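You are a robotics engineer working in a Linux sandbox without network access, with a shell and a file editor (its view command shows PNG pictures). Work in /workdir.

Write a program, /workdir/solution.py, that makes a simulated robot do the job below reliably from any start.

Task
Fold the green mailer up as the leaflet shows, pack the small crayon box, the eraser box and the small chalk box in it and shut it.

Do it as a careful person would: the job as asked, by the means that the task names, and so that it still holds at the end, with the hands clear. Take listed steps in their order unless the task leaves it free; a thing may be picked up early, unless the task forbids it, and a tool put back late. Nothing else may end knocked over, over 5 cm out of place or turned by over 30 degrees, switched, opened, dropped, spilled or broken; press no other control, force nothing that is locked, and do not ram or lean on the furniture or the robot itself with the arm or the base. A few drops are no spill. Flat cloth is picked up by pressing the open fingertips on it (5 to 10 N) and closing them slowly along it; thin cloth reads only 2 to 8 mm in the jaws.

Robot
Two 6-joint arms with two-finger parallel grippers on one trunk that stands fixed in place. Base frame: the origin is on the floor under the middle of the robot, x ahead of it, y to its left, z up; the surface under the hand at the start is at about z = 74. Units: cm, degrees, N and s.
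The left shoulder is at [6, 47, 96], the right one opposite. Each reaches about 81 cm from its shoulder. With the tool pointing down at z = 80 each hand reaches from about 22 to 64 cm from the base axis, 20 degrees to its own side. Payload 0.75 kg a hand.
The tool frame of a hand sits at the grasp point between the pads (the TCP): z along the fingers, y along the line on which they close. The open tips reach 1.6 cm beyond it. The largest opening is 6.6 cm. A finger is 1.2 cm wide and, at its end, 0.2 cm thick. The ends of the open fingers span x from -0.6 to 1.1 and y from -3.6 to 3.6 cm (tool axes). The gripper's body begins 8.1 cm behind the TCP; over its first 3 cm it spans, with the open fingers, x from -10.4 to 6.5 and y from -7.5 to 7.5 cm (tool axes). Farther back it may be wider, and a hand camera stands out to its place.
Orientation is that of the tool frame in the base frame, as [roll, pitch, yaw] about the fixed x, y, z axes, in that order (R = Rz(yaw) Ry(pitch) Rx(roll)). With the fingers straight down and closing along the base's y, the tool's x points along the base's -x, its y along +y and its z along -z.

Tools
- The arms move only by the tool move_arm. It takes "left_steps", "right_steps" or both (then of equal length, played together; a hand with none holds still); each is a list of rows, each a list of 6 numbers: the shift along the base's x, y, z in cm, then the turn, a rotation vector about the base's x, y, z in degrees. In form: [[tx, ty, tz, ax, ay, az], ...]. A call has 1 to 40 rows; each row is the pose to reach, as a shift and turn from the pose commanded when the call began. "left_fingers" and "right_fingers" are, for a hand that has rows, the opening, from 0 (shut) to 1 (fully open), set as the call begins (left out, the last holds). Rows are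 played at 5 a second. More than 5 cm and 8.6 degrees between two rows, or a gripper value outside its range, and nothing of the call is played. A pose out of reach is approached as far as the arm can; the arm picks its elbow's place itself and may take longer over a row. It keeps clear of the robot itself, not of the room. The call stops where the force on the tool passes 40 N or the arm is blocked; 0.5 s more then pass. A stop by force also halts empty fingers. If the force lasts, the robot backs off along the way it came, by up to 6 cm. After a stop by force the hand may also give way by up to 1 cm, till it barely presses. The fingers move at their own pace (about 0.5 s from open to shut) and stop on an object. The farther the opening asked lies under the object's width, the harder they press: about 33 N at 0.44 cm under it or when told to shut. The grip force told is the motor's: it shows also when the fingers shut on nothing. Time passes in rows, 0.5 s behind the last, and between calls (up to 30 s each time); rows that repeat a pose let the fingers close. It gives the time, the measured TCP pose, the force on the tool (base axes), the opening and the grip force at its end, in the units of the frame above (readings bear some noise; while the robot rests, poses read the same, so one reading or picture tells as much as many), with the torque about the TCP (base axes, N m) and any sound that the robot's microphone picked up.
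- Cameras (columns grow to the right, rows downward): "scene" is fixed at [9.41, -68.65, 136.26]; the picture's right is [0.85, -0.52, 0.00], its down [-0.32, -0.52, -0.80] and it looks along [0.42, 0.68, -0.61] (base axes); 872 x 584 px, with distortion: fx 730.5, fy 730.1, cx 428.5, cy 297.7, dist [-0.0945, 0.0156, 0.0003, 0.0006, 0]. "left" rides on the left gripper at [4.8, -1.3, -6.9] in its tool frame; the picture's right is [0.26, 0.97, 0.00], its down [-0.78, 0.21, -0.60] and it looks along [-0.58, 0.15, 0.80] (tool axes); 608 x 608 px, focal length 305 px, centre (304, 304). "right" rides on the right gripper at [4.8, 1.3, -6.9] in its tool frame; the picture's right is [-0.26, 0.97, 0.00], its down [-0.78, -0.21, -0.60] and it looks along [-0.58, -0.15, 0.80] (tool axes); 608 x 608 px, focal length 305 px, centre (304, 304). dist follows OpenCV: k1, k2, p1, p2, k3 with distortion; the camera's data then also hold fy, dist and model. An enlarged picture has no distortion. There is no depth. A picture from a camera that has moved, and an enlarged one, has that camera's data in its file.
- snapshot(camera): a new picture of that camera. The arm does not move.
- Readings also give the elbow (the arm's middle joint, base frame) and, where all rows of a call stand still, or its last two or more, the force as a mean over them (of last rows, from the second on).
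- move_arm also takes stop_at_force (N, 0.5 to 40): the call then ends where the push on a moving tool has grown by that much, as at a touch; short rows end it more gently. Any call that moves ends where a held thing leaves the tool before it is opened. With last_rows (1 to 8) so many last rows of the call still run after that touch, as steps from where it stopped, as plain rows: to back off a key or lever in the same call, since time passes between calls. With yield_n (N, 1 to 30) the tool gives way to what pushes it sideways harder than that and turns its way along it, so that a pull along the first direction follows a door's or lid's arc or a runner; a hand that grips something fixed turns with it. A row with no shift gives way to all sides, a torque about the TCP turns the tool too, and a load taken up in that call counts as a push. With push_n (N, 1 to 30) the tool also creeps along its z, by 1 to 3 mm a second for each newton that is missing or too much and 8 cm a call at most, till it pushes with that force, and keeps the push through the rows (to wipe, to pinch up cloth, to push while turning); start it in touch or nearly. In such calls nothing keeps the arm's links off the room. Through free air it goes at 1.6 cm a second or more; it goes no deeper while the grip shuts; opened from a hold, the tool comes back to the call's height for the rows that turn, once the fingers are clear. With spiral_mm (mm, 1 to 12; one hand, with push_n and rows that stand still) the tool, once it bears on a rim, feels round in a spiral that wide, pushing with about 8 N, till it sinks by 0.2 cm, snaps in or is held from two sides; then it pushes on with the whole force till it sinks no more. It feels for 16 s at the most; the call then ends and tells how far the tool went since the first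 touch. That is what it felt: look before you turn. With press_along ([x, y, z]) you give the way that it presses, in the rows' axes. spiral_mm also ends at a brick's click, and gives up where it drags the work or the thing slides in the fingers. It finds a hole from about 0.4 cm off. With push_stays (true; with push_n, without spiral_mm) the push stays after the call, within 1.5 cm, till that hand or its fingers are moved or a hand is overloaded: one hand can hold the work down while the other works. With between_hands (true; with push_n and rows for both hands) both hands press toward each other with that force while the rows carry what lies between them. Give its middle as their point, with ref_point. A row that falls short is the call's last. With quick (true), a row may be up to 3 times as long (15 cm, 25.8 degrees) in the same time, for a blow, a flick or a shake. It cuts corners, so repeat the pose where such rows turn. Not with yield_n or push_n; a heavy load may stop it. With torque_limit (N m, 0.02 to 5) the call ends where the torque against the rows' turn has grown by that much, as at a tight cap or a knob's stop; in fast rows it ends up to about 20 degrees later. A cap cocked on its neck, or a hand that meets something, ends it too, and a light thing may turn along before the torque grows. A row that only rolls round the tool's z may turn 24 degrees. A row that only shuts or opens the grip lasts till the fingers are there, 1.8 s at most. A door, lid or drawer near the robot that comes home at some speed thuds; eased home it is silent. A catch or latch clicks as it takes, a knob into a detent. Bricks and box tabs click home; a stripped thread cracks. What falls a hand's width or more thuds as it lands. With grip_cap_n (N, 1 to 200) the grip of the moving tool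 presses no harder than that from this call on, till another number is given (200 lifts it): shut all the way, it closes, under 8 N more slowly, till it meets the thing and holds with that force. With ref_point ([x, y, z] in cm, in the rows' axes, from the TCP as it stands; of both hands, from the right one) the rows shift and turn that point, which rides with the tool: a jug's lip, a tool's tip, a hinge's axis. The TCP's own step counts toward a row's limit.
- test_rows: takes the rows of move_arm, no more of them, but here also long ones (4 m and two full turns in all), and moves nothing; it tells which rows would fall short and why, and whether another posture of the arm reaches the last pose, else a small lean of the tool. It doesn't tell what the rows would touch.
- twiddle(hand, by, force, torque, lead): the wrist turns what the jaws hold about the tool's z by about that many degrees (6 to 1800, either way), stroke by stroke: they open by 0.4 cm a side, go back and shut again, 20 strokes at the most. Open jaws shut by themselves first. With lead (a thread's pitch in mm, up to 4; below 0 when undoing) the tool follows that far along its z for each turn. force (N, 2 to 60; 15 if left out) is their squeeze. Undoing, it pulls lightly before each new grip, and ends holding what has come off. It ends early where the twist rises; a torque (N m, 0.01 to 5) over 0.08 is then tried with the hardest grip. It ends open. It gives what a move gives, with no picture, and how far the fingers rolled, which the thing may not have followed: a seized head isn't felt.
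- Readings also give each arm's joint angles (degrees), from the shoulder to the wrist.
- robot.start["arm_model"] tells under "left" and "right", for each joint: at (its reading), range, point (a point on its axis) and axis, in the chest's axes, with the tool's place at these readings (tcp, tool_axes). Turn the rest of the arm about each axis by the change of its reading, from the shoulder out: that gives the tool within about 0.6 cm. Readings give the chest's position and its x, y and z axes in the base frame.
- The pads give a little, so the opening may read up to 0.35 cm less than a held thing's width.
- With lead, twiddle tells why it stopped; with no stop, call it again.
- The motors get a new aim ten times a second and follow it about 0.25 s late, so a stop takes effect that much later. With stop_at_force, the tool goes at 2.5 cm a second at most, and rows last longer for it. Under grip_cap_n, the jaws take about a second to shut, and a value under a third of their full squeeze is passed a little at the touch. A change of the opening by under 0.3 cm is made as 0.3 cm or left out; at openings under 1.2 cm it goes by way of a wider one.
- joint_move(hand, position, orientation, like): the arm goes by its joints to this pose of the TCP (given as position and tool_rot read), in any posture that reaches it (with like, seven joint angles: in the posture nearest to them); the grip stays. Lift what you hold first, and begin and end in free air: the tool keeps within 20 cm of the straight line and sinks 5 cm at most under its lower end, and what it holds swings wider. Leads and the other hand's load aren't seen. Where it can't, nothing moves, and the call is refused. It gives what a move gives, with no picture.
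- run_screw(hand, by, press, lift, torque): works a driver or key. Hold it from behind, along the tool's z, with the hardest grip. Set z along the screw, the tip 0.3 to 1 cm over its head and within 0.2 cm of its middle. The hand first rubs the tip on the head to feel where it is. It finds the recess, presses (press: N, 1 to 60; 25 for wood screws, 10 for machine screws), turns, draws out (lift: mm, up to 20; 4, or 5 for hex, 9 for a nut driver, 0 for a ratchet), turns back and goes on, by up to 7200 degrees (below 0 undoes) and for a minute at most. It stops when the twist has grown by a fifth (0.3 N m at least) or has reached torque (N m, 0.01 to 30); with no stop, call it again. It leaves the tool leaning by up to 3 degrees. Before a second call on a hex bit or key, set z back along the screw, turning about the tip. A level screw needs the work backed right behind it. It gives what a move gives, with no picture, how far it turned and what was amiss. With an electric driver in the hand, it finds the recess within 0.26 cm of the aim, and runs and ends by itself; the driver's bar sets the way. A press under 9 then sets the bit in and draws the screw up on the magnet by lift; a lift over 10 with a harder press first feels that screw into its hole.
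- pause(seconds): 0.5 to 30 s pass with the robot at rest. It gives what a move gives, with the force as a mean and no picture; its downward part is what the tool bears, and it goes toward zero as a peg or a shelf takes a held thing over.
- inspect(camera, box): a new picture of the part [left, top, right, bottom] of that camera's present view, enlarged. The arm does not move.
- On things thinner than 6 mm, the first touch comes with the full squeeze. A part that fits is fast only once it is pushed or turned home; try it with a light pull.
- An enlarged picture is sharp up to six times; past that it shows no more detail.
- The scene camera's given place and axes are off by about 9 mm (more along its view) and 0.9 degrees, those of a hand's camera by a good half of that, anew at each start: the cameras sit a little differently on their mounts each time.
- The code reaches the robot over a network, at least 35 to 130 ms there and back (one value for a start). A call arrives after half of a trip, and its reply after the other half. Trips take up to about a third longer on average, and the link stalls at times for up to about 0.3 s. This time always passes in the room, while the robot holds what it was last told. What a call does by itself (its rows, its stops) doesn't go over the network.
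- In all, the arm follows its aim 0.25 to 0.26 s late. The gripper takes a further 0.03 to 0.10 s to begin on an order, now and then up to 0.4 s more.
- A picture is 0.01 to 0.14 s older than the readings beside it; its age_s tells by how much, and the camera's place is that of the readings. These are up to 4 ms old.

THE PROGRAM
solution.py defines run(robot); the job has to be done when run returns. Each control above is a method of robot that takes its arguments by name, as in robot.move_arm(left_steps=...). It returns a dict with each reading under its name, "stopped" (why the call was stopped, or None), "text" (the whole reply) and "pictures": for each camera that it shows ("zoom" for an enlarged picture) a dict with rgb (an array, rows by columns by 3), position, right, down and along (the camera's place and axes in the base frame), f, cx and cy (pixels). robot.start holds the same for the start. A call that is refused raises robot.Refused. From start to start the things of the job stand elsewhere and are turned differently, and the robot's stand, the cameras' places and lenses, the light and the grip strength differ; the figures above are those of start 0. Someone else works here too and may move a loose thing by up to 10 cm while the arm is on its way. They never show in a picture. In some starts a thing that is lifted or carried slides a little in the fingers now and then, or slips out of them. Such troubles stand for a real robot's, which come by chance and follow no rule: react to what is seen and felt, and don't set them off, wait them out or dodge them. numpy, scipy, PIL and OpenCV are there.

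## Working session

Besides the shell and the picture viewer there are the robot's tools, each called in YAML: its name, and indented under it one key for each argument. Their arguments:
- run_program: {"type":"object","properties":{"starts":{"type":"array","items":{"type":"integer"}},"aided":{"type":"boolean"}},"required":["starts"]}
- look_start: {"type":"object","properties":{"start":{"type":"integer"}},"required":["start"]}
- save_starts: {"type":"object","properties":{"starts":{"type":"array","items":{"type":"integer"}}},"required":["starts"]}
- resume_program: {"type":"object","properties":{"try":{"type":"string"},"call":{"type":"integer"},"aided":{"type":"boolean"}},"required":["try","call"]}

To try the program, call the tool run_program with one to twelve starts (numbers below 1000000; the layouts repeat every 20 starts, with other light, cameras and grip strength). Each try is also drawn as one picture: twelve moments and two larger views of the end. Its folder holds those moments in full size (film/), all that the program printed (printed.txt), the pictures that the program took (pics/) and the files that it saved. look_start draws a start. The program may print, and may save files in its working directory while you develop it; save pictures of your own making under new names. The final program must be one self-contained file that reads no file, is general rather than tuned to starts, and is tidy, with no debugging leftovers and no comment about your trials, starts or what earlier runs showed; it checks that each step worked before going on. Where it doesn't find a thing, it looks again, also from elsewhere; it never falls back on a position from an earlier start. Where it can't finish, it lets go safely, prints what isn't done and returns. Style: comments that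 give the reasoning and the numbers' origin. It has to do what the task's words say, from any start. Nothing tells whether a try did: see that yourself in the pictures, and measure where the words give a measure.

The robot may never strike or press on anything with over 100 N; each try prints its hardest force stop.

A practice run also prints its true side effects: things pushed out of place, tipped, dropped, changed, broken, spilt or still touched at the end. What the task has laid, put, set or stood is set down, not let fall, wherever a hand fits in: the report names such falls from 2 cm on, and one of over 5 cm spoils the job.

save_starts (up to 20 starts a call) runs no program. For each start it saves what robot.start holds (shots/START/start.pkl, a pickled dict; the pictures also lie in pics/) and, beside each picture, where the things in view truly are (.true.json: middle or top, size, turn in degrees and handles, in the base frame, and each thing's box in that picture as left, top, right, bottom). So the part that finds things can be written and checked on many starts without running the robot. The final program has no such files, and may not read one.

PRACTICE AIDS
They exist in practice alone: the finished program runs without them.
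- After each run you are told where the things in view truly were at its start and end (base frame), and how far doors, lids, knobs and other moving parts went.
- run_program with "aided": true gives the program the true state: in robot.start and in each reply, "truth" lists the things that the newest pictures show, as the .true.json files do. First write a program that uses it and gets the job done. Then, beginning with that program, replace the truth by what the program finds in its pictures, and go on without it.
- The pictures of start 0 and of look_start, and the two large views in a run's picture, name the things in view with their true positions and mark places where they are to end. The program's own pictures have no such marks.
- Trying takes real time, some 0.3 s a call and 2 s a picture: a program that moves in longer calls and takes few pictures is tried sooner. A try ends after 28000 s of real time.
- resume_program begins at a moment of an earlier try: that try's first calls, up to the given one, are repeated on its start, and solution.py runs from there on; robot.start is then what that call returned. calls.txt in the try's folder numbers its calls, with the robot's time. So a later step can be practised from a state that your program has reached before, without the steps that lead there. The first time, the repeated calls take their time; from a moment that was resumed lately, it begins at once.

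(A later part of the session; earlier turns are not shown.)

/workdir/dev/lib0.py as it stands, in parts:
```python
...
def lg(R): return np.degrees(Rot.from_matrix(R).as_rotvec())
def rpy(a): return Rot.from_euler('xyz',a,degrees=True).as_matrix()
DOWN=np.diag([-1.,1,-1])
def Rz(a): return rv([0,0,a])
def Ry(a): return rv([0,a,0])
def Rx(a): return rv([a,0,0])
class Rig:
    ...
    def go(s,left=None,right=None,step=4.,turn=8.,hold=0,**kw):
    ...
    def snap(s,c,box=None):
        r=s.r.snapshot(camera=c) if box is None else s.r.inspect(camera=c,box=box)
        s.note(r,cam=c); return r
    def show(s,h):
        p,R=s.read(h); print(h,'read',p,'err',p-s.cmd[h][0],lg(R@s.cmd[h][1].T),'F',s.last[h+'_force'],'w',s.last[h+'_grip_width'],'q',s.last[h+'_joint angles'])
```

run_program:
  starts: [4]
  aided: true

```text
start 4: the program ran to its end; ended at 17 s after 21 calls; force stops 0; side effects: none; picture: runs/004_start4/film.png
truly, at the start (base frame, cm): green mailer middle [37.4, -19.4, 74.1], turned -102.0 degrees; small crayon box middle [39.1, 27.0, 75.2], turned 3.0 degrees; green mailer inside top [37.8, -19.4, 74.3], turned -102.0 degrees; eraser box middle [39.1, 18.4, 75.2], turned 3.0 degrees; small chalk box middle [39.1, 10.4, 75.2], turned 3.0 degrees; green mailer front wall middle [29.6, -17.7, 74.1], turned to 0.0 degrees (shut 90.0, open 0.0); green mailer left front ear middle [32.0, -6.7, 74.1], turned to -0.0 degrees (shut 90.0, open 0.0); supply tray middle [39.1, 18.4, 74.5], turned 0.0 degrees; green mailer left outer wall middle [40.0, -7.4, 74.1], turned to -0.0 degrees (shut 90.0, open 0.0); green mailer right front ear middle [27.4, -28.7, 74.1], turned to -0.0 degrees (shut 90.0, open 0.0); green mailer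 left wall top middle [40.6, -4.2, 74.1], turned to -0.0 degrees (shut 90.0, open 0.0); green mailer back wall middle [45.3, -21.0, 74.1], turned to -0.0 degrees (shut 90.0, open 0.0); green mailer right outer wall middle [34.9, -31.3, 74.1], turned to -0.0 degrees (shut 90.0, open 0.0); green mailer left back ear middle [47.5, -10.0, 74.1], turned to 0.0 degrees (shut 90.0, open 0.0); green mailer left inner wall middle [41.3, -1.1, 74.1], turned to -0.0 degrees (shut 90.0, open 0.0); green mailer right wall top middle [34.3, -34.5, 74.1], turned to -0.0 degrees (shut 90.0, open 0.0)
truly, at the end (base frame, cm): green mailer middle [37.4, -19.4, 74.1], turned -102.0 degrees; small crayon box middle [39.1, 27.0, 75.2], turned 3.0 degrees; green mailer inside top [37.8, -19.4, 74.3], turned -102.0 degrees; eraser box middle [39.1, 18.4, 75.2], turned 3.0 degrees; small chalk box middle [39.1, 10.4, 75.2], turned 3.0 degrees; supply tray middle [39.1, 18.4, 74.5], turned 0.0 degrees; green mailer left outer wall middle [40.0, -7.4, 74.1], turned to -0.0 degrees (shut 90.0, open 0.0); green mailer left front ear middle [32.0, -6.7, 74.1], turned to -0.0 degrees (shut 90.0, open 0.0); green mailer left inner wall middle [41.3, -1.1, 74.1], turned to -0.0 degrees (shut 90.0, open 0.0); green mailer left wall top middle [40.6, -4.2, 74.1], turned to -0.0 degrees (shut 90.0, open 0.0); green mailer front wall middle [29.6, -17.7, 74.1], turned to 0.0 degrees (shut 90.0, open 0.0); green mailer left back ear middle [47.5, -10.0, 74.1], turned to 0.0 degrees (shut 90.0, open 0.0); green mailer back wall middle [45.3, -21.0, 74.1], turned to -0.0 degrees (shut 90.0, open 0.0); green mailer left lid wing middle [55.2, -12.6, 74.1], turned to 0.0 degrees (shut 90.0, open 0.0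); green mailer right front ear middle [27.4, -28.7, 74.1], turned to -0.0 degrees (shut 90.0, open 0.0); green mailer lid middle [53.1, -22.6, 74.1], turned to -0.0 degrees (shut 90.0, open 0.0)
truly, parts that move: green mailer front wall turns from 90 (shut) to 0 (open) degrees: 0 at the start, 0 to 0 on the way, 0 at the end; green mailer left front ear turns from 90 (shut) to 0 (open) degrees: -0 at the start, -0 to -0 on the way, -0 at the end; green mailer left outer wall turns from 90 (shut) to 0 (open) degrees: -0 at the start, -0 to -0 on the way, -0 at the end; green mailer right front ear turns from 90 (shut) to 0 (open) degrees: -0 at the start, -0 to -0 on the way, -0 at the end; green mailer left wall top turns from 90 (shut) to 0 (open) degrees: -0 at the start, -0 to -0 on the way, -0 at the end; green mailer back wall turns from 90 (shut) to 0 (open) degrees: -0 at the start, -0 to -0 on the way, -0 at the end; green mailer right outer wall turns from 90 (shut) to 0 (open) degrees: -0 at the start, -0 to -0 on the way, -0 at the end; green mailer left back ear turns from 90 (shut) to 0 (open) degrees: 0 at the start, 0 to 0 on the way, 0 at the end
left read [35.71 14.48 95.02] err [-0.29  0.48  0.02] [ 1.7  -0.01 -0.4 ] F [-3.1, 3.7, -1.5] w 6.6 q [48.1, 19.0, 0.0, 85.4, -1.2, 76.8, 138.0]
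right read [ 35.76  -7.86 100.42] err [-0.24  0.14  0.42] [-1.3  -0.71  0.71] F [1.2, 0.6, 2.4] w 6.6 q [53.3, 28.1, 0.0, 60.6, -1.3, 91.9, 142.5]
left read [35.76 13.91 94.75] err [-0.24 -0.09 -0.25] [-0.  0. -0.] F [2.2, -2.9, 0.7] w 6.6 q [48.0, 19.2, 0.0, 85.5, 0.1, 75.3, 48.0]
right read [35.84 -7.84 99.25] err [-0.16  0.16 -0.75] [-2.5   0.29 -0.2 ] F [3.5, 5.0, -0.1] w 6.6 q [47.9, 18.1, 0.0, 80.3, 12.6, 69.1, 134.9]
left read [35.75 13.99 94.75] err [-0.25 -0.01 -0.25] [ 0.1  0.1 -0.1] F [2.0, -3.5, 0.7] w 0.0 q [48.0, 19.2, 0.0, 85.5, 0.0, 75.4, 47.9]
right read [ 35.72  -7.93 100.34] err [-0.28  0.07  0.34] [-1.6   0.12 -0.62] F [-0.1, 1.0, 2.4] w 6.6 q [34.8, 10.1, 0.0, 114.1, 89.9, 49.3, 62.9]
left read [35.86 14.37 94.98] err [-0.14  0.37 -0.02] [1.8 0.  0. ] F [-1.3, 2.3, -0.6] w 0.0 q [48.1, 19.4, 0.0, 84.8, -1.2, 77.0, 138.4]
right read [ 35.72  -7.93 100.27] err [-0.28  0.07  0.27] [-1.4   0.34 -0.76] F [-0.2, -0.2, 1.6] w 6.6 q [34.7, 10.2, 0.0, 114.2, 90.3, 49.4, 62.7]
left read [35.88 14.26 94.97] err [-0.12  0.26 -0.03] [ 1.5 -0.2  0.2] F [-1.4, 0.6, 0.7] w 6.56 q [48.1, 19.4, 0.0, 84.8, -1.2, 76.8, 138.5]
right read [ 35.72  -7.95 100.24] err [-0.28  0.05  0.24] [-1.39  0.37 -0.76] F [0.2, -0.4, 1.3] w 6.6 q [34.7, 10.2, 0.0, 114.2, 90.3, 49.4, 62.7]
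```

```bash
cd /workdir; ls runs/004_start4/pics | grep png; cat > dev/mont.py <<'E'
import sys,cv2,numpy as np,glob
def mont(files,out,cols=3,w=600):
    ims=[]
    for f in files:
        i=cv2.imread(f) if isinstance(f,str) else f
        i=cv2.resize(i,(w,int(w*i.shape[0]/i.shape[1])),interpolation=cv2.INTER_AREA)
        if isinstance(f,str): cv2.putText(i,f.split('/')[-1][:-4],(4,16),0,0.55,(0,255,255),2)
        ims.append(i)
    rows=[]
    for k in range(0,len(ims),cols):
        r=ims[k:k+cols]; h=max(i.shape[0] for i in r)
        r=[cv2.copyMakeBorder(i,0,h-i.shape[0],0,0,0) for i in r]+[np.zeros((h,w,3),np.uint8)]*(cols-len(r))
        rows.append(np.hstack(r))
    cv2.imwrite(out,np.vstack(rows))
if __name__=='__main__':
    cols,w=int(sys.argv[1]),int(sys.argv[2]); mont(sys.argv[3:],'/workdir/pics/m.png',cols,w)
E
cd runs/004_start4/pics; python3 /workdir/dev/mont.py 3 600 $(ls *.png | tail -n +8 | head -12)
```

```text
000_left.png
000_right.png
000_scene.png
002_scene.png
003_zoom.png
004_zoom.png
005_zoom.png
007_left.png
008_right.png
009_scene.png
011_right.png
014_right.png
015_scene.png
016_left.png
018_right.png
019_scene.png
020_left.png
022_right.png
```

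View /workdir/pics/m.png

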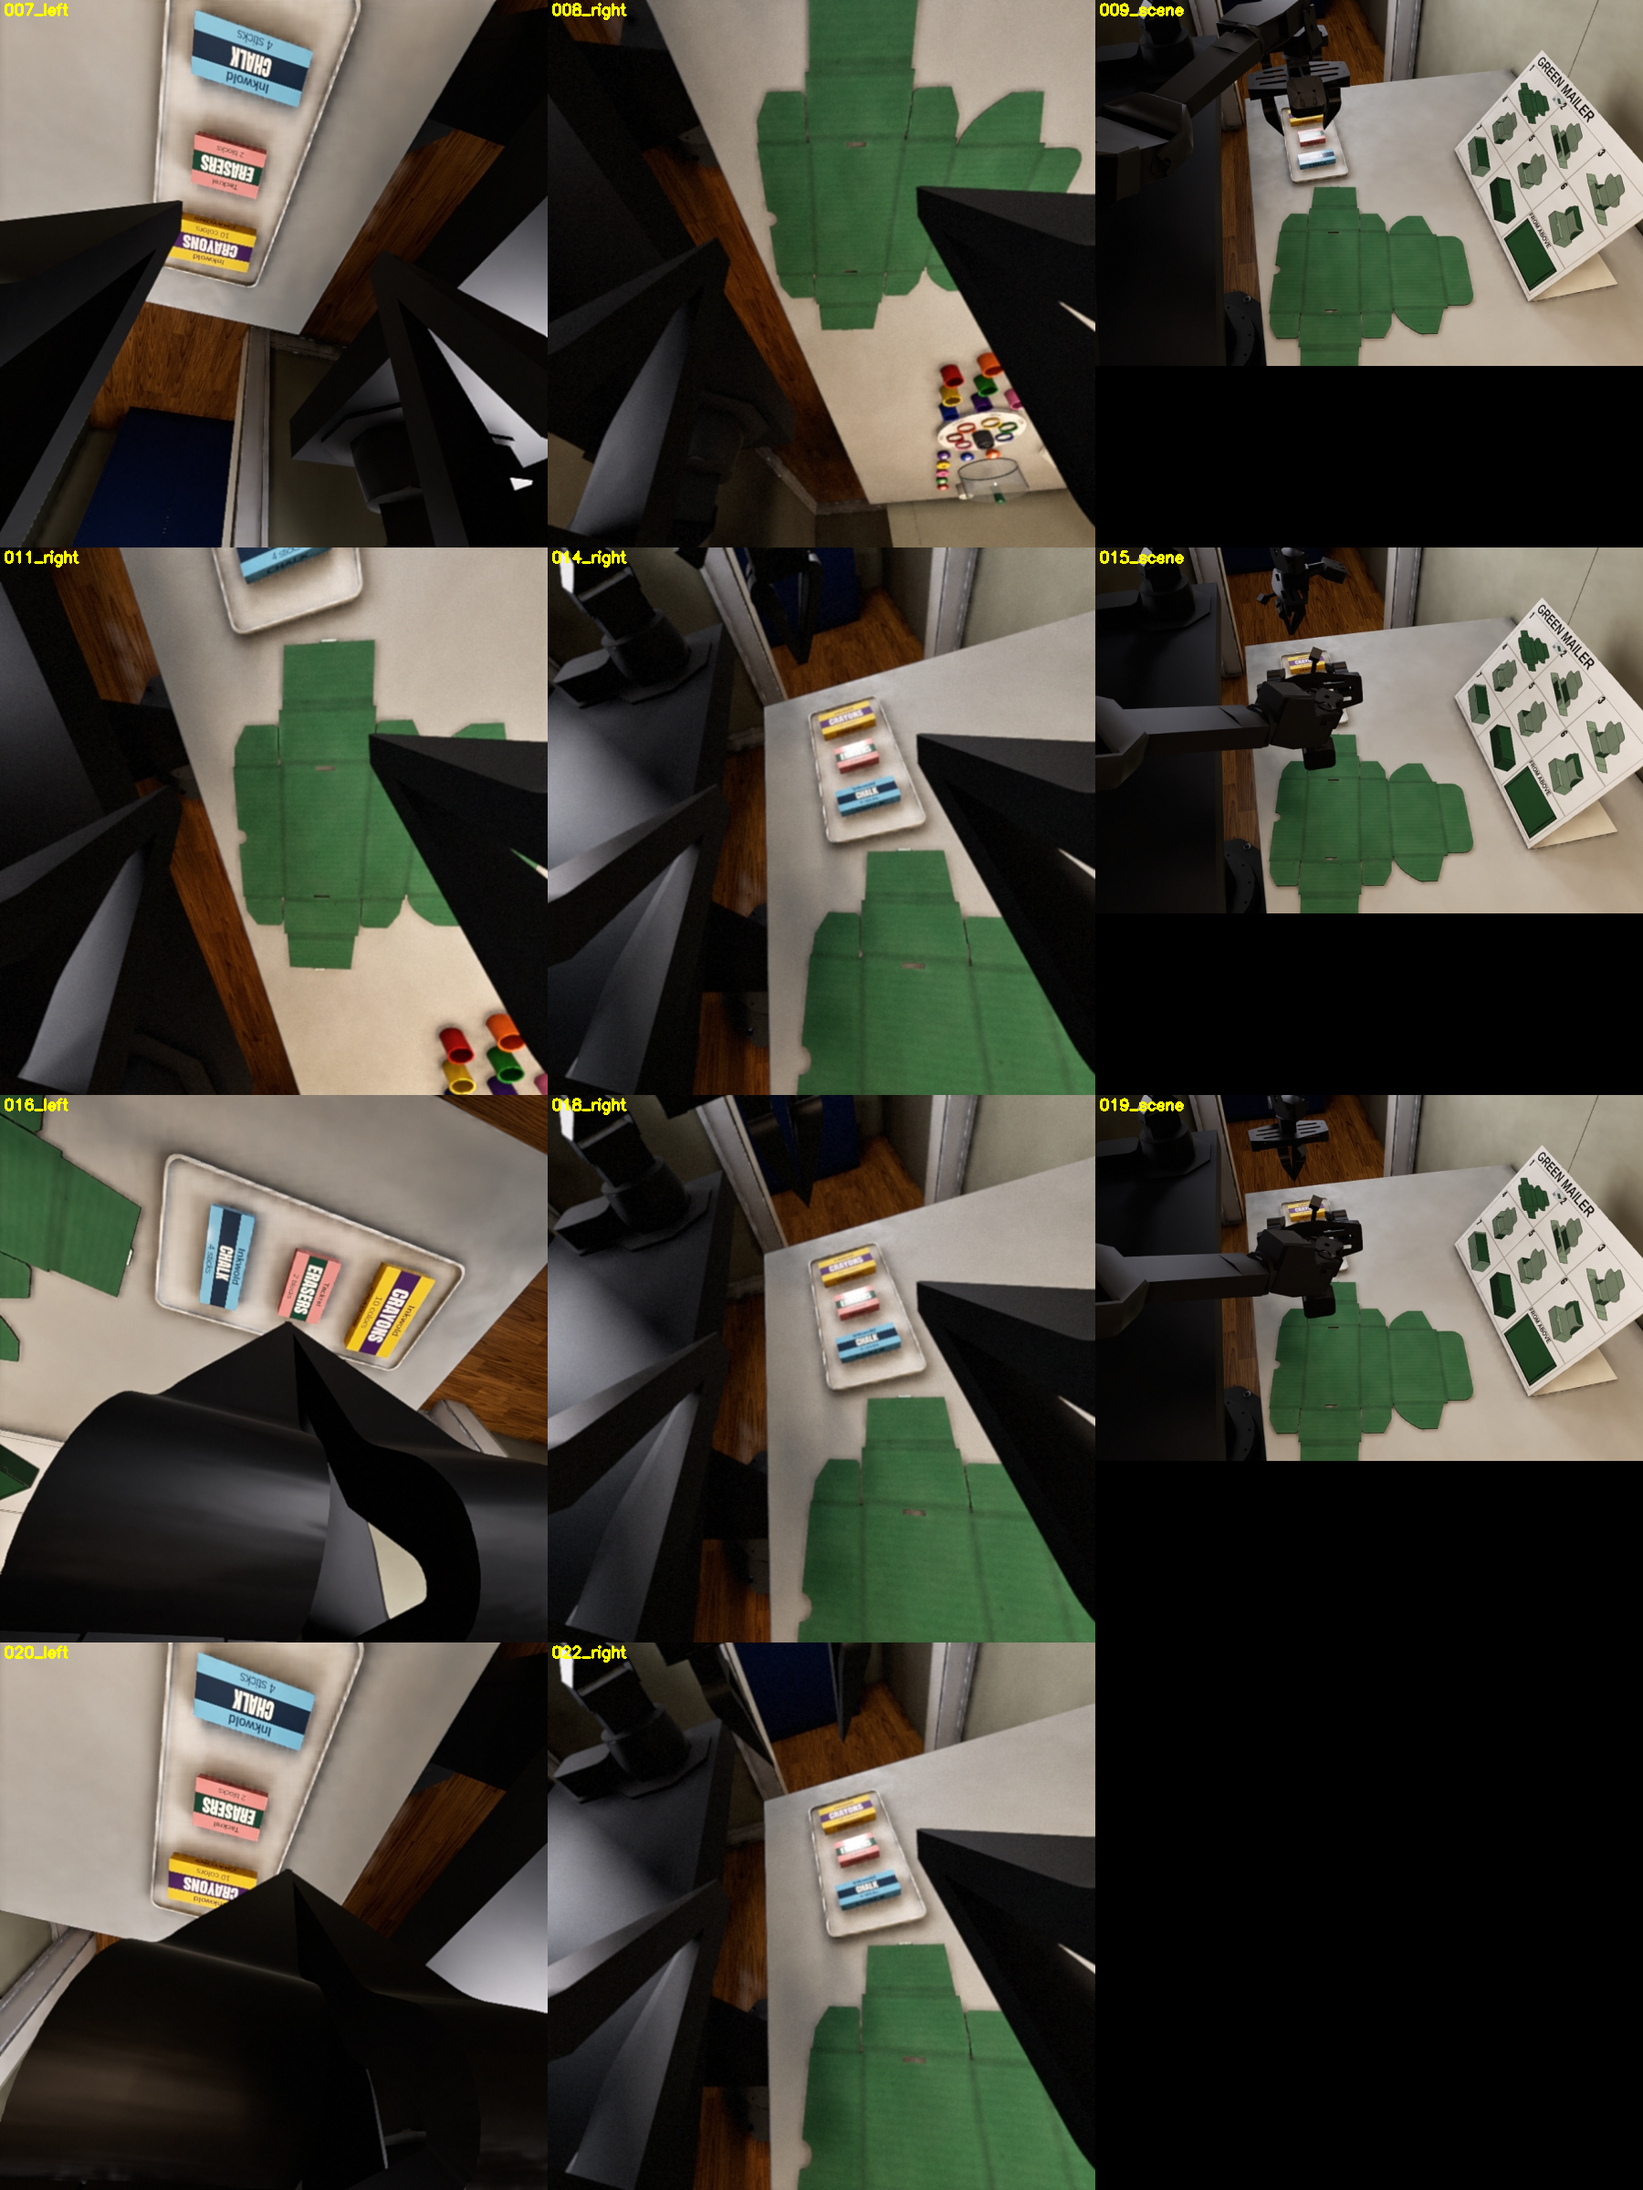

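```bash
cd /workdir; cat > dev/rect.py <<'E'
import cv2,json,numpy as np,sys
def load(p):
    j=json.load(open(p+'.json')); j={k:np.array(v) if isinstance(v,list) else v for k,v in j.items()}; j['img']=cv2.imread(p+'.png'); return j
def proj(c,P):
    d=P-c['position']; z=d@c['along']; x=d@c['right']/z; y=d@c['down']/z
    if 'dist' in c:
        k1,k2,p1,p2,k3=c['dist']; r2=x*x+y*y; k=1+k1*r2+k2*r2*r2
        x,y=x*k+2*p1*x*y+p2*(r2+2*x*x),y*k+p1*(r2+2*y*y)+2*p2*x*y
    return np.stack([x*c['f']+c['cx'],y*c.get('fy',c['f'])+c['cy']],-1)
def rect(c,cen,yaw,s=30,xr=(-24,24),yr=(-13,28),z=74.3):
    X,Y=np.meshgrid(np.arange(xr[0],xr[1],1/s),np.arange(yr[1],yr[0],-1/s))
    a=np.radians(yaw); P=np.stack([cen[0]+X*np.cos(a)-Y*np.sin(a),cen[1]+X*np.sin(a)+Y*np.cos(a),X*0+z],-1)
    uv=proj(c,P).astype(np.float32)
    return cv2.remap(c['img'],uv[...,0]-.5,uv[...,1]-.5,cv2.INTER_CUBIC)
if __name__=='__main__':
    out=None
    for n in ('002_scene','003_zoom','004_zoom','005_zoom'):
        r=rect(load('runs/004_start4/pics/'+n),(37.4,-19.4),-102)
        m=cv2.erode((r.sum(2)>0).astype(np.uint8),np.ones((9,9)))>0
        if out is None: out=r
        out[m]=r[m]
    cv2.imwrite('pics/rect.png',out)
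E
python3 dev/rect.py
```

```text
(no output)
```

View /workdir/pics/rect.png

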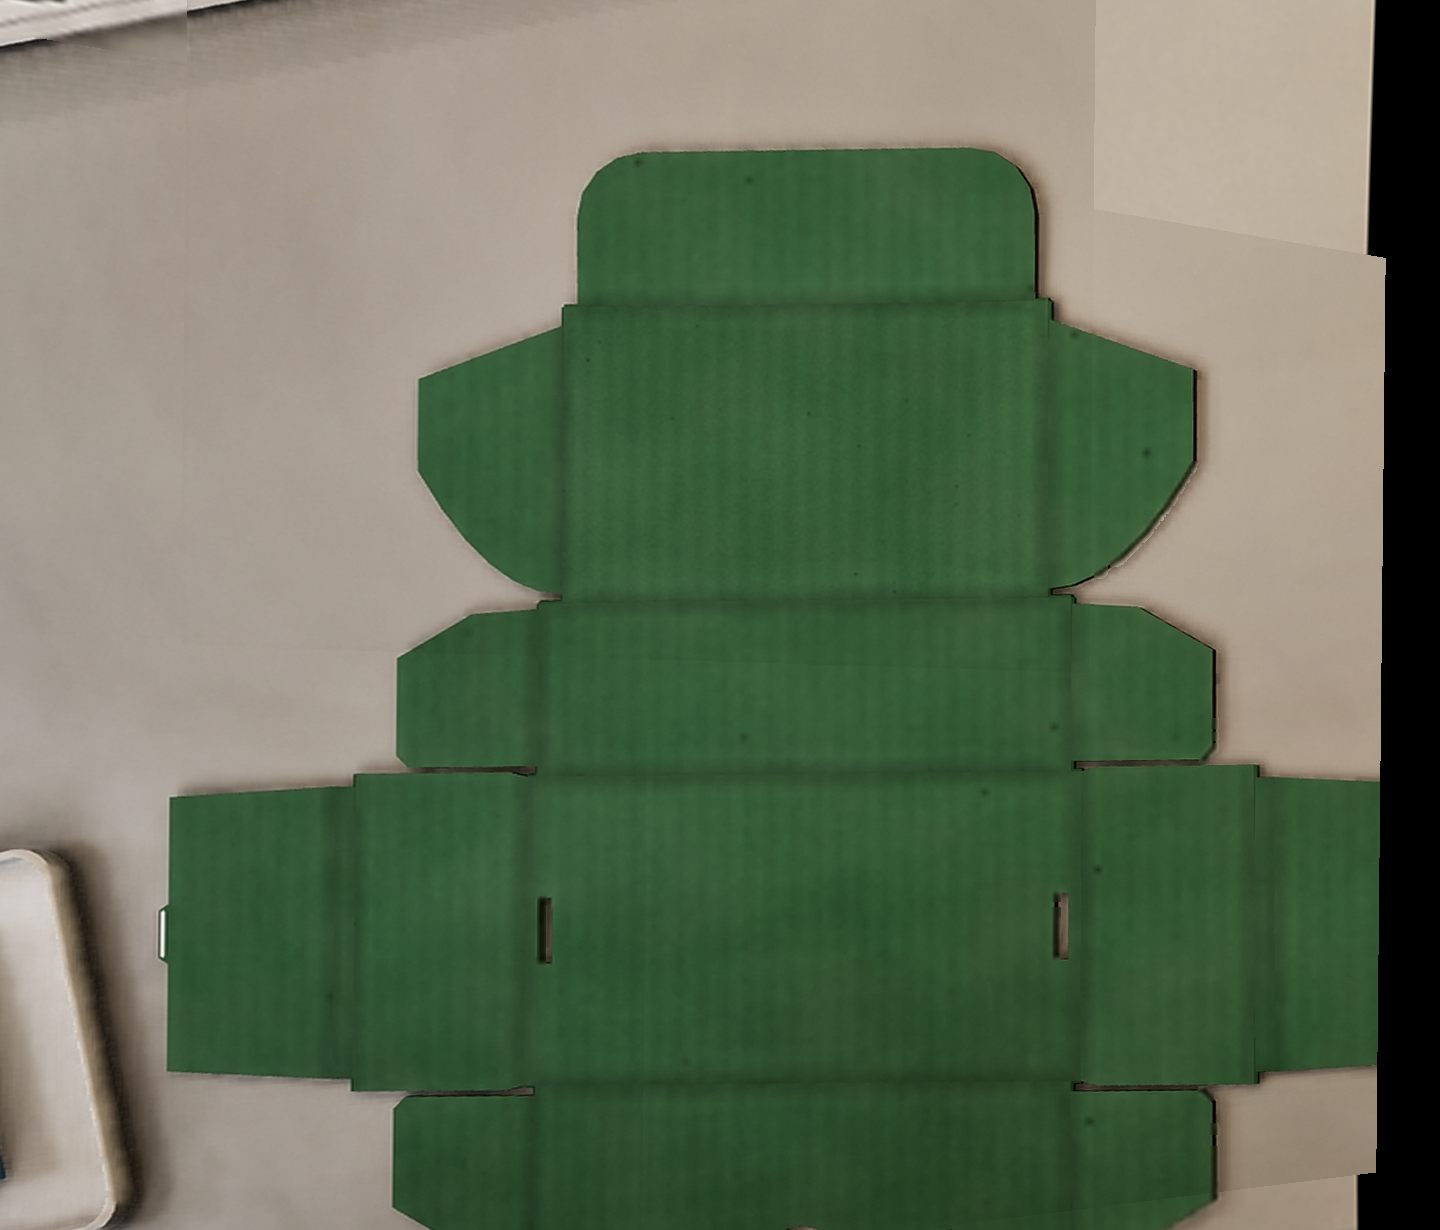

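```bash
cd /workdir; cat > dev/rect2.py <<'E'
from rect import *
from scipy.optimize import least_squares
# picked in the first rectified picture: (px,py) -> known x or y
pts=[((354,774),-15.14,None),((352,1090),-15.14,None),((1258,765),15.14,None),((1258,1083),15.14,None),
((538,602),-9.0,10.96),((1074,596),9.0,10.96),((563,306),-8.26,20.93),((1051,299),8.26,20.93),
((535,774),None,5.15),((1076,769),None,5.15),((533,1087),None,-5.15),((1076,1082),None,-5.15),((545,930),None,0),((1061,926),None,0),((163,934),None,0)]
def H(p): return np.r_[p,1].reshape(3,3)
def res(p):
    r=[]
    for (u,v),x,y in pts:
        q=H(p)@[u/30-24,28-v/30,1]; q=q[:2]/q[2]
        if x is not None: r.append(q[0]-x)
        if y is not None: r.append(q[1]-y)
    return r
s=least_squares(res,[1,0,-3,0,1,3,0,0]); print(np.round(s.fun,2)); Hi=np.linalg.inv(H(s.x))
S=45
X,Y=np.meshgrid(np.arange(-23,3,1/S),np.arange(27,-12,-1/S))
q=np.stack([X,Y,X*0+1],-1)@Hi.T; X2,Y2=q[...,0]/q[...,2],q[...,1]/q[...,2]
a=np.radians(-102);cen=(37.4,-19.4)
P=np.stack([cen[0]+X2*np.cos(a)-Y2*np.sin(a),cen[1]+X2*np.sin(a)+Y2*np.cos(a),X*0+74.3],-1)
out=None
for n in ('002_scene','003_zoom','004_zoom','005_zoom'):
    c=load('/workdir/runs/004_start4/pics/'+n); uv=proj(c,P).astype(np.float32)
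    r=cv2.remap(c['img'],uv[...,0]-.5,uv[...,1]-.5,cv2.INTER_CUBIC)
    m=cv2.erode((r.sum(2)>0).astype(np.uint8),np.ones((9,9)))>0
    if out is None: out=r
    out[m]=r[m]
g=out.astype(int); m=((g[...,1]-np.maximum(g[...,0],g[...,2]))>12).astype(np.uint8)
cs,_=cv2.findContours(m,cv2.RETR_LIST,cv2.CHAIN_APPROX_NONE)
for c in cs:
    if len(c)>100:
        p=cv2.approxPolyDP(c,1.8,True)[:,0]; print([(round(-23+u/S,2),round(27-v/S,2)) for u,v in p.tolist()])
out=cv2.convertScaleAbs(out,alpha=1.4)
for x in range(-23,3):
    for y in range(-11,27): cv2.circle(out,((x+23)*S,(27-y)*S),2 if x%5 or y%5 else 4,(0,0,255),-1)
cv2.imwrite('/workdir/pics/rect.png',out)
E
cd dev; python3 rect2.py
```

```text
[-0.03  0.03  0.02 -0.03 -0.01 -0.01  0.02 -0.01  0.01 -0.02 -0.01  0.
  0.05  0.03 -0.03 -0.01  0.01 -0.01 -0.  ]
[(-8.69, 1.11), (-8.51, 1.07), (-8.47, 0.82), (-8.47, -1.02), (-8.56, -1.09), (-8.69, -1.09), (-8.71, -0.96), (-8.78, -0.96), (-8.89, -0.78), (-8.93, 0.8)]
[(2.98, 26.09), (-5.64, 26.09), (-6.47, 25.91), (-7.22, 25.36), (-7.64, 24.69), (-7.8, 23.78), (-7.76, 21.02), (-7.84, 20.96), (-8.2, 20.93), (-8.27, 20.84), (-8.31, 20.24), (-13.11, 18.51), (-13.16, 18.18), (-13.13, 15.49), (-12.56, 14.51), (-11.51, 13.11), (-10.56, 12.18), (-9.82, 11.67), (-9.0, 11.33), (-8.33, 11.24), (-8.24, 11.09), (-8.33, 11.0), (-8.91, 10.98), (-9.13, 10.69), (-11.27, 10.56), (-13.67, 9.18), (-13.76, 9.07), (-13.76, 5.93), (-13.38, 5.51), (-13.24, 5.47), (-9.11, 5.49), (-9.02, 5.38), (-9.09, 5.22), (-9.47, 5.16), (-10.04, 5.29), (-15.04, 5.27), (-15.16, 5.22), (-15.16, 4.96), (-15.24, 4.84), (-21.31, 4.56), (-21.38, 4.49), (-21.38, 1.02), (-21.6, 0.8), (-21.47, 0.6), (-21.47, -0.62), (-21.6, -0.8), (-21.36, -1.07), (-21.31, -4.51), (-16.98, -4.78), (-15.22, -4.82), (-15.13, -4.89), (-15.09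, -5.22), (-10.04, -5.27), (-9.42, -5.11), (-9.09, -5.18), (-9.0, -5.29), (-9.07, -5.44), (-13.2, -5.44), (-13.36, -5.49), (-13.71, -5.87), (-13.69, -9.04), (-13.47, -9.22), (-11.27, -10.47), (-9.09, -10.62), (-8.96, -10.82), (-3.58, -10.84), (-3.16, -10.78), (-1.4, -10.78), (-1.24, -10.73), (-1.11, -10.6), (-0.98, -10.24), (-0.69, -9.96), (-0.51, -9.84), (0.02, -9.76), (0.51, -9.91), (0.98, -10.36), (1.09, -10.69), (1.22, -10.78), (2.98, -10.78)]
```

View /workdir/pics/rect.png

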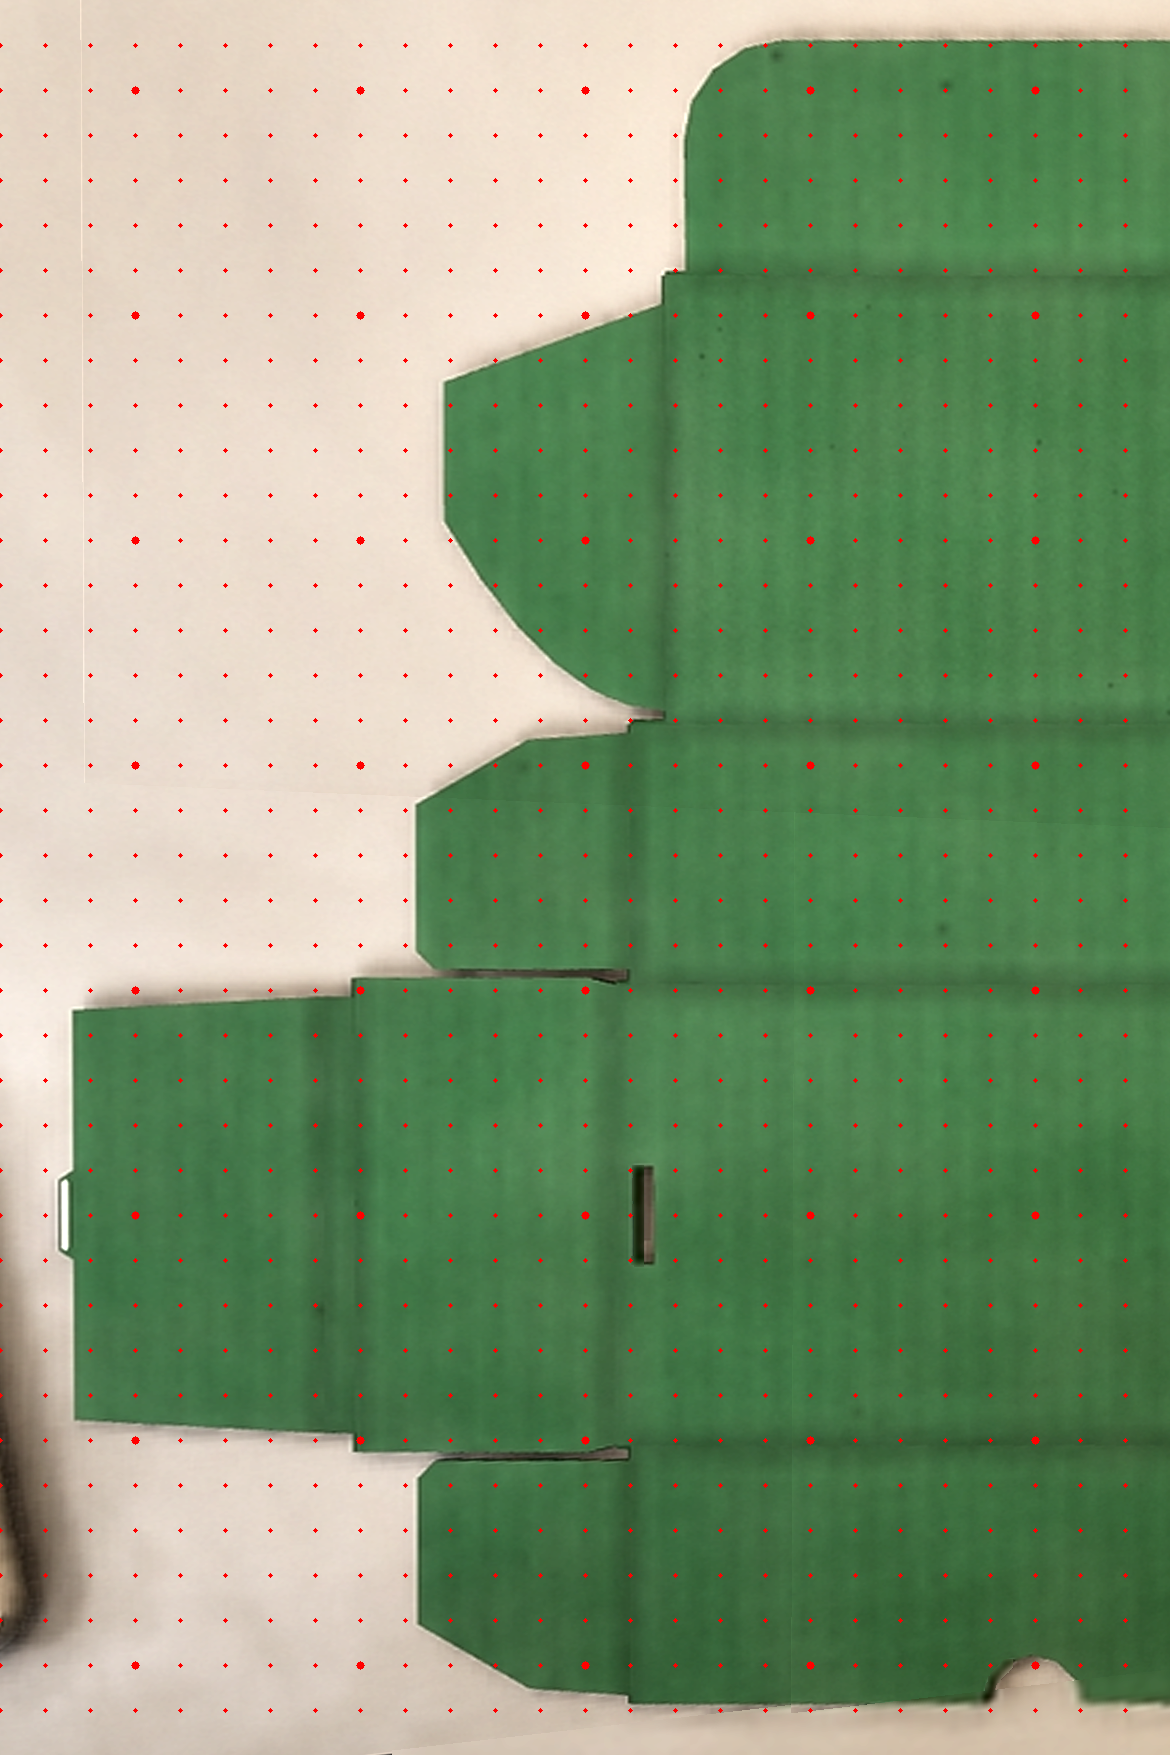

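```bash
cd /workdir/dev; cat > top.py <<'E'
from rect import *
ims=[]
S=4
for i in range(20):
    c=load(f'/workdir/shots/{i}/pics/000_scene')
    Y,X=np.meshgrid(np.arange(45,-65,-1/S),np.arange(85,5,-1/S))
    P=np.stack([X,Y,X*0+74],-1); uv=proj(c,P).astype(np.float32)
    d=P-c['position']; bad=(np.abs(d@c['right']/(d@c['along']))>0.9)
    r=cv2.remap(c['img'],uv[...,0],uv[...,1],cv2.INTER_LINEAR); r[bad]=0
    r=cv2.convertScaleAbs(r,alpha=190/np.percentile(r,85))
    for x in range(10,85,10):
        for y in range(-60,45,10): cv2.circle(r,((45-y)*S,(85-x)*S),2 if y else 3,(0,0,255) if x!=30 else (255,0,0),-1)
    cv2.putText(r,str(i),(4,20),0,0.7,(0,255,255),2); ims.append(r)
cv2.imwrite('/workdir/pics/m.png',np.vstack([np.hstack(ims[r*4:r*4+4]) for r in range(5)]))
E
python3 top.py
```

```text
(no output)
```

View /workdir/pics/m.png

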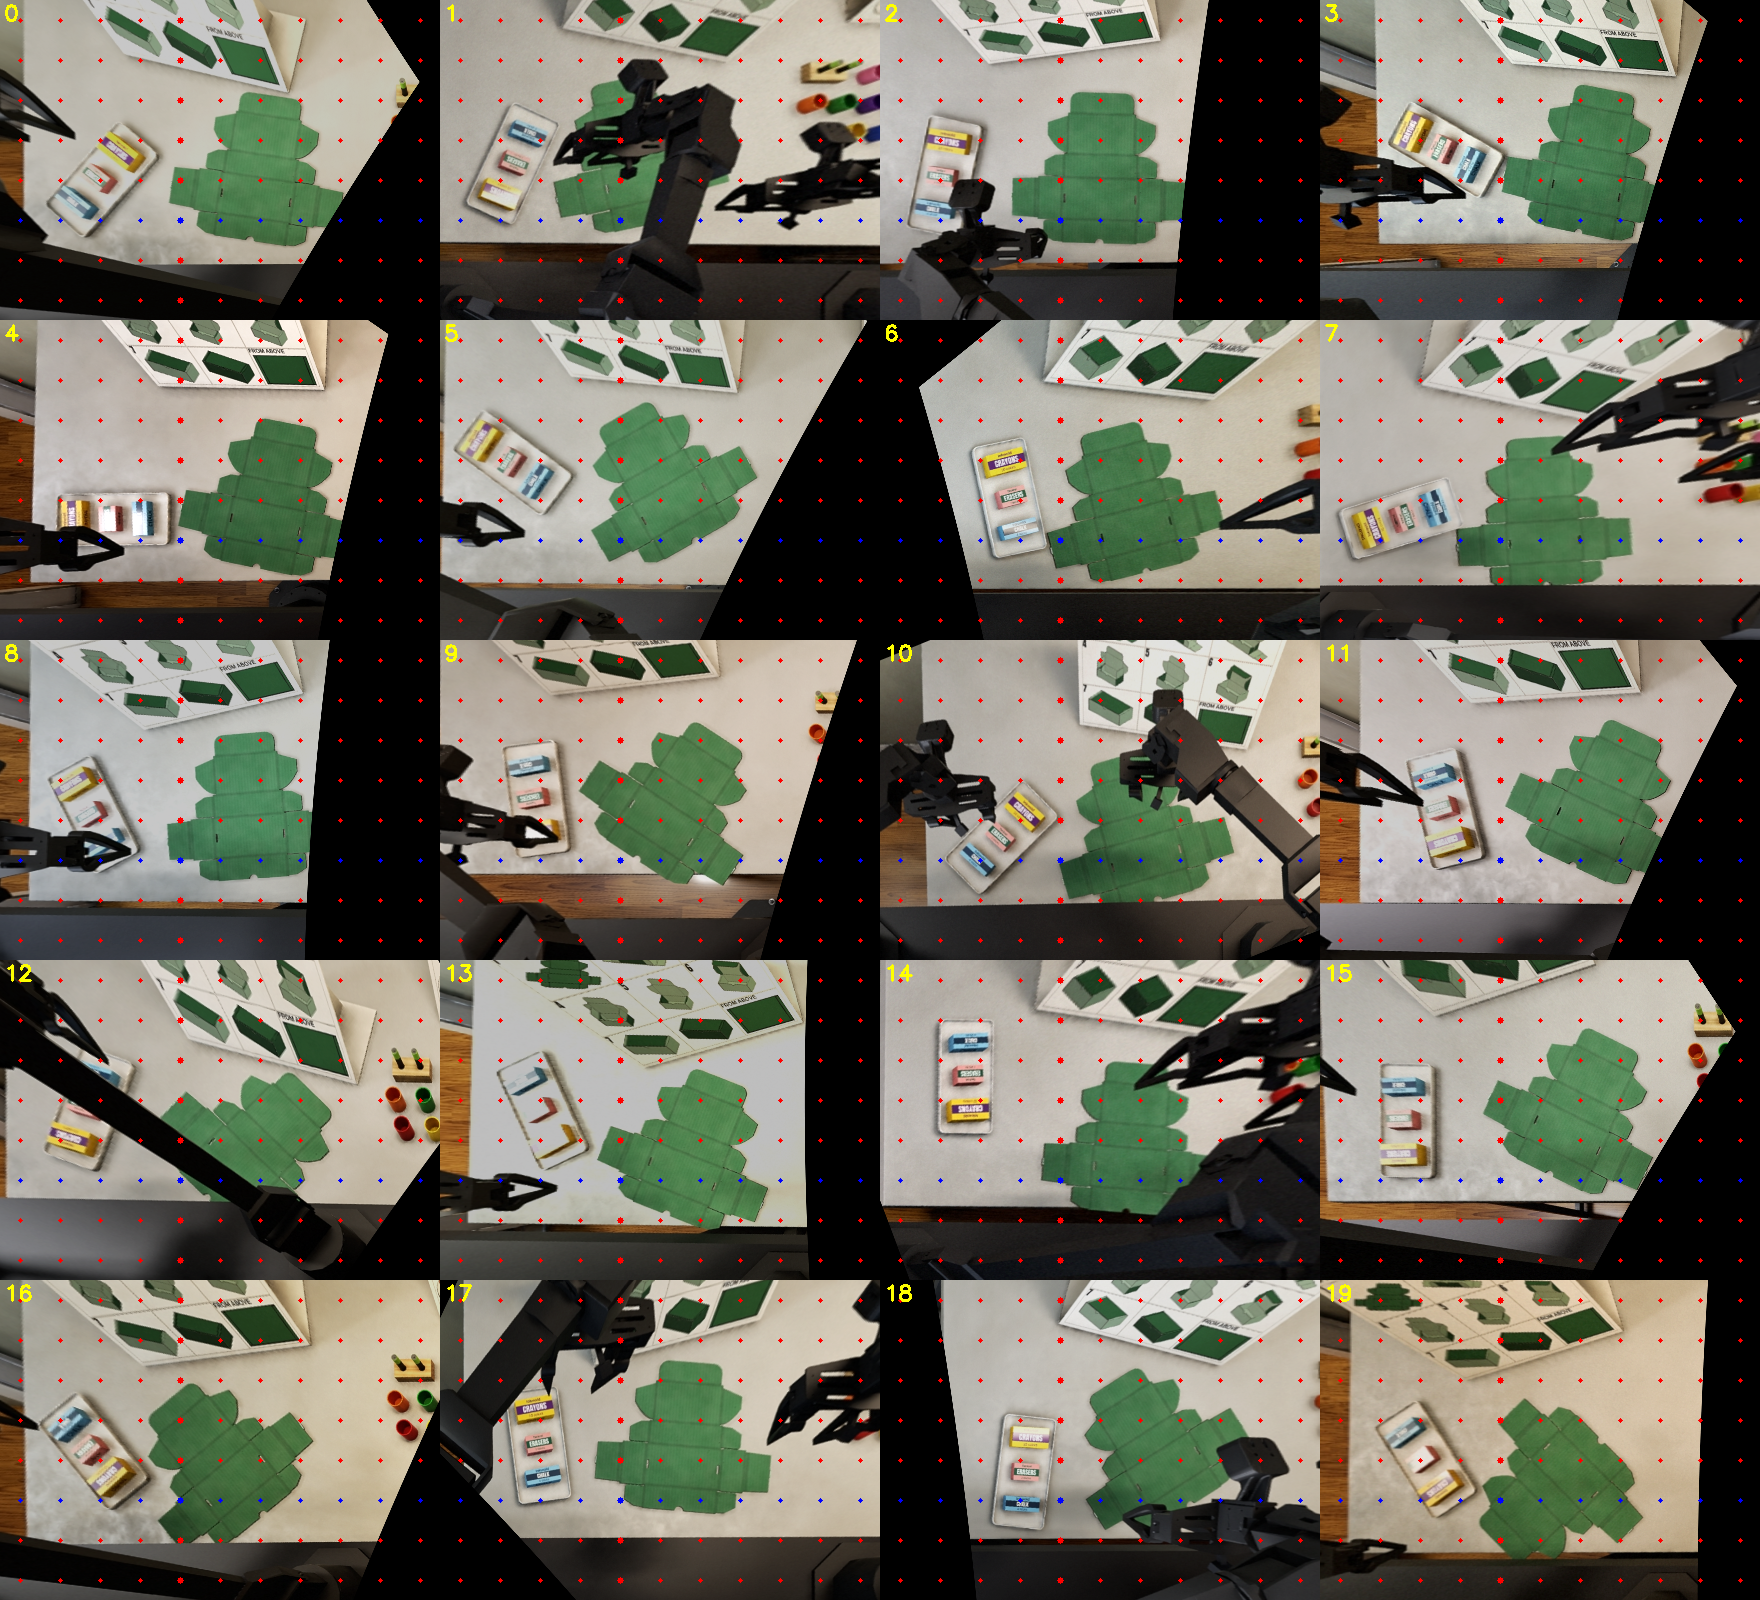

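```bash
cd /workdir/dev; cat > kin.py <<'E'
import numpy as np
from lib0 import *
SIDE={'left':1,'right':-1}
def fk(h,q,frames=False):
    m=-SIDE[h]  # mirrored joints
    q1,q2,_,q4,q5,q6,q7=q
    p=np.array([6,47.*SIDE[h],96]); R=Rz(m*q1); F=[(p,m*np.array([0,0,1.]))]
    F.append((p,R[:,1])); R=R@Ry(q2); p=p+R@[6,0,30]
    F.append((p,R[:,1])); R=R@Ry(q4-90)
    F.append((p,m*R[:,0])); R=R@Rx(m*q5); p=p+R@[30,0,0]
    F.append((p,R[:,1])); R=R@Ry(q6)
    F.append((p,m*R[:,0])); R=R@Rx(m*q7); p=p+R@[20,0,0]
    R=R@np.array([[0,0,1.],[0,1,0],[-1,0,0]])
    return (p,R,F) if frames else (p,R)
def ik(h,p,R,flip=False):
    m=-SIDE[h]; w=np.array(p,float)-20*R[:,2]-[6,47*SIDE[h],96]
    q1=np.degrees(np.arctan2(w[1],w[0])); r=np.hypot(w[0],w[1]); d=np.linalg.norm(w); a=np.hypot(6,30)
    if d>a+30-1e-6: return None,d
    e=np.degrees(np.arccos((a*a+d*d-900)/(2*a*d))); b=np.degrees(np.arccos((a*a+900-d*d)/(60*a)))
    q2=90-np.degrees(np.arctan2(w[2],r))-e-11.31; q4=180-b+11.31
    M=(Rz(q1)@Ry(q2+q4-90)).T@R@np.array([[0,0,1.],[0,1,0],[-1,0,0]]).T
    q5,q6,q7=Rot.from_matrix(M).as_euler('XYX',degrees=True)
    if flip: q5,q6,q7=(q5+360)%360-180,-q6,(q7+360)%360-180
    return np.array([m*q1,q2,0,q4,m*q5,q6,m*q7]),d
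if __name__=='__main__':
    L=pickle.load(open('/workdir/runs/004_start4/log.pkl','rb'))
    for e in L:
        r=e['r']
        if 'left_position' in r:
            for h in SIDE:
                p,R=fk(h,r[h+'_joint angles']); print(h,p-r[h+'_position'],lg(R@rpy(r[h+'_tool_rot']).T),ik(h,r[h+'_position'],rpy(r[h+'_tool_rot']))[0]-r[h+'_joint angles'])
E
python3 kin.py
```

```text
left [ 0.03 -0.05 -0.02] [ 0.03  0.03 -0.09] [-0.08 -0.11  0.    0.06  0.01  0.01  0.01]
right [ 0.01  0.03 -0.02] [ 0.05 -0.04  0.07] [-0.01  0.08  0.   -0.21  0.01  0.2   0.06]
left [ 0.03 -0.02 -0.06] [-0.03 -0.06  0.01] [ 0.   -0.05  0.   -0.04  0.03  0.15 -0.02]
right [ 0.01  0.04 -0.1 ] [0.03 0.03 0.06] [-0.   -0.08  0.   -0.04 -0.05  0.13  0.05]
left [ 0.02 -0.04 -0.  ] [-0.06  0.07  0.03] [ 0.03 -0.09  0.    0.13 -0.1  -0.04  0.03]
right [ 0.05  0.   -0.06] [-0.06  0.    0.04] [ 0.03 -0.12  0.    0.08  0.03 -0.02  0.07]
left [ 0.04 -0.07 -0.  ] [-0.03 -0.03  0.  ] [-0.03 -0.12  0.    0.18  0.01 -0.01 -0.03]
right [ 0.02  0.06 -0.07] [ 0.03 -0.01 -0.01] [-0.07 -0.16  0.    0.04 -0.18  0.05  0.19]
left [ 0.02 -0.06 -0.03] [-0.13 -0.07  0.02] [-0.02 -0.03  0.    0.   -0.03  0.17 -0.03]
right [ 0.07  0.03 -0.04] [ 0.03 -0.03 -0.04] [ 0.02 -0.16  0.    0.11 -0.09  0.01  0.12]
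left [ 0.05 -0.   -0.02] [ 0.02 -0.01 -0.08] [ 0.03 -0.08  0.    0.09  0.02 -0.02  0.11]
right [ 0.07  0.05 -0.01] [ 0.03 -0.06 -0.03] [-0.01 -0.14  0.    0.15 -0.06  0.04  0.07]
```

```bash
cd /workdir; cat > solution.py <<'E'
import sys; sys.path.insert(0,'/workdir/dev')
from lib0 import *
from kin import *
from rect import proj
def run(robot):
    g=Rig(robot)
    c=np.array([t for t in robot.start['truth'] if t['name']=='green mailer'][0]['centre'])
    sc=robot.start['pictures']['scene']
    def zoom(P,half=60):
        u,v=proj(sc,np.array(P,float)); u=np.clip(u,half*1.5,872-half*1.5); v=np.clip(v,half,584-half)
        g.snap('scene',[int(u-half*1.5),int(v-half),int(u+half*1.5),int(v+half)])
    park={'left':([30,35,105],DOWN),'right':([25,-45,105],DOWN)}
    for h,o in (('right','left'),('left','right')):
        g.go(**{o:park[o]})
        s=SIDE[h]
        seq=[(0,0,0,26),(0,0,0,18),(0,0,0,12),(-45,0,0,16),(-90,0,0,16),(-90,30,0,16),(-45,30,-20,16),(0,30,-20,16),(0,50,0,14),(0,30,25,16),(45,20,20,16),(90,20,0,16),(90,0,0,16),(45,0,0,22),(0,0,0,18)]
        for yaw,lean,pitch,z in seq:
            if h=='left': lean+=15
            R=Rx(-s*lean)@Ry(-pitch)@Rz(s*yaw)@DOWN
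            d=R@[-0.35,0,0.93]; p=c-d/abs(d[2])*z
            while ik(h,p,R)[1]>58.5: p=p+[-0.3,s*1.0,0]
            p[0]=max(p[0],26)
            g.go(**{h:(p,R)},hold=1); g.show(h); g.snap(h)
    g.go(left=park['left'])
    for R,p,f in ((Rx(65)@Rz(90)@DOWN,[36,-10,84],1),(Rx(65)@Rz(90)@DOWN,[36,-10,84],0),(Rx(65)@Rz(0)@DOWN,[36,-10,84],0),(Ry(-60)@DOWN,[48,-22,84],0),(Ry(-60)@DOWN,[48,-22,84],1)):
        g.go(right=(p,R),right_fingers=f,hold=3); g.show('right'); zoom(np.array(p)-6*R[:,2],90); g.snap('right')
E
```

```text
(no output)
```

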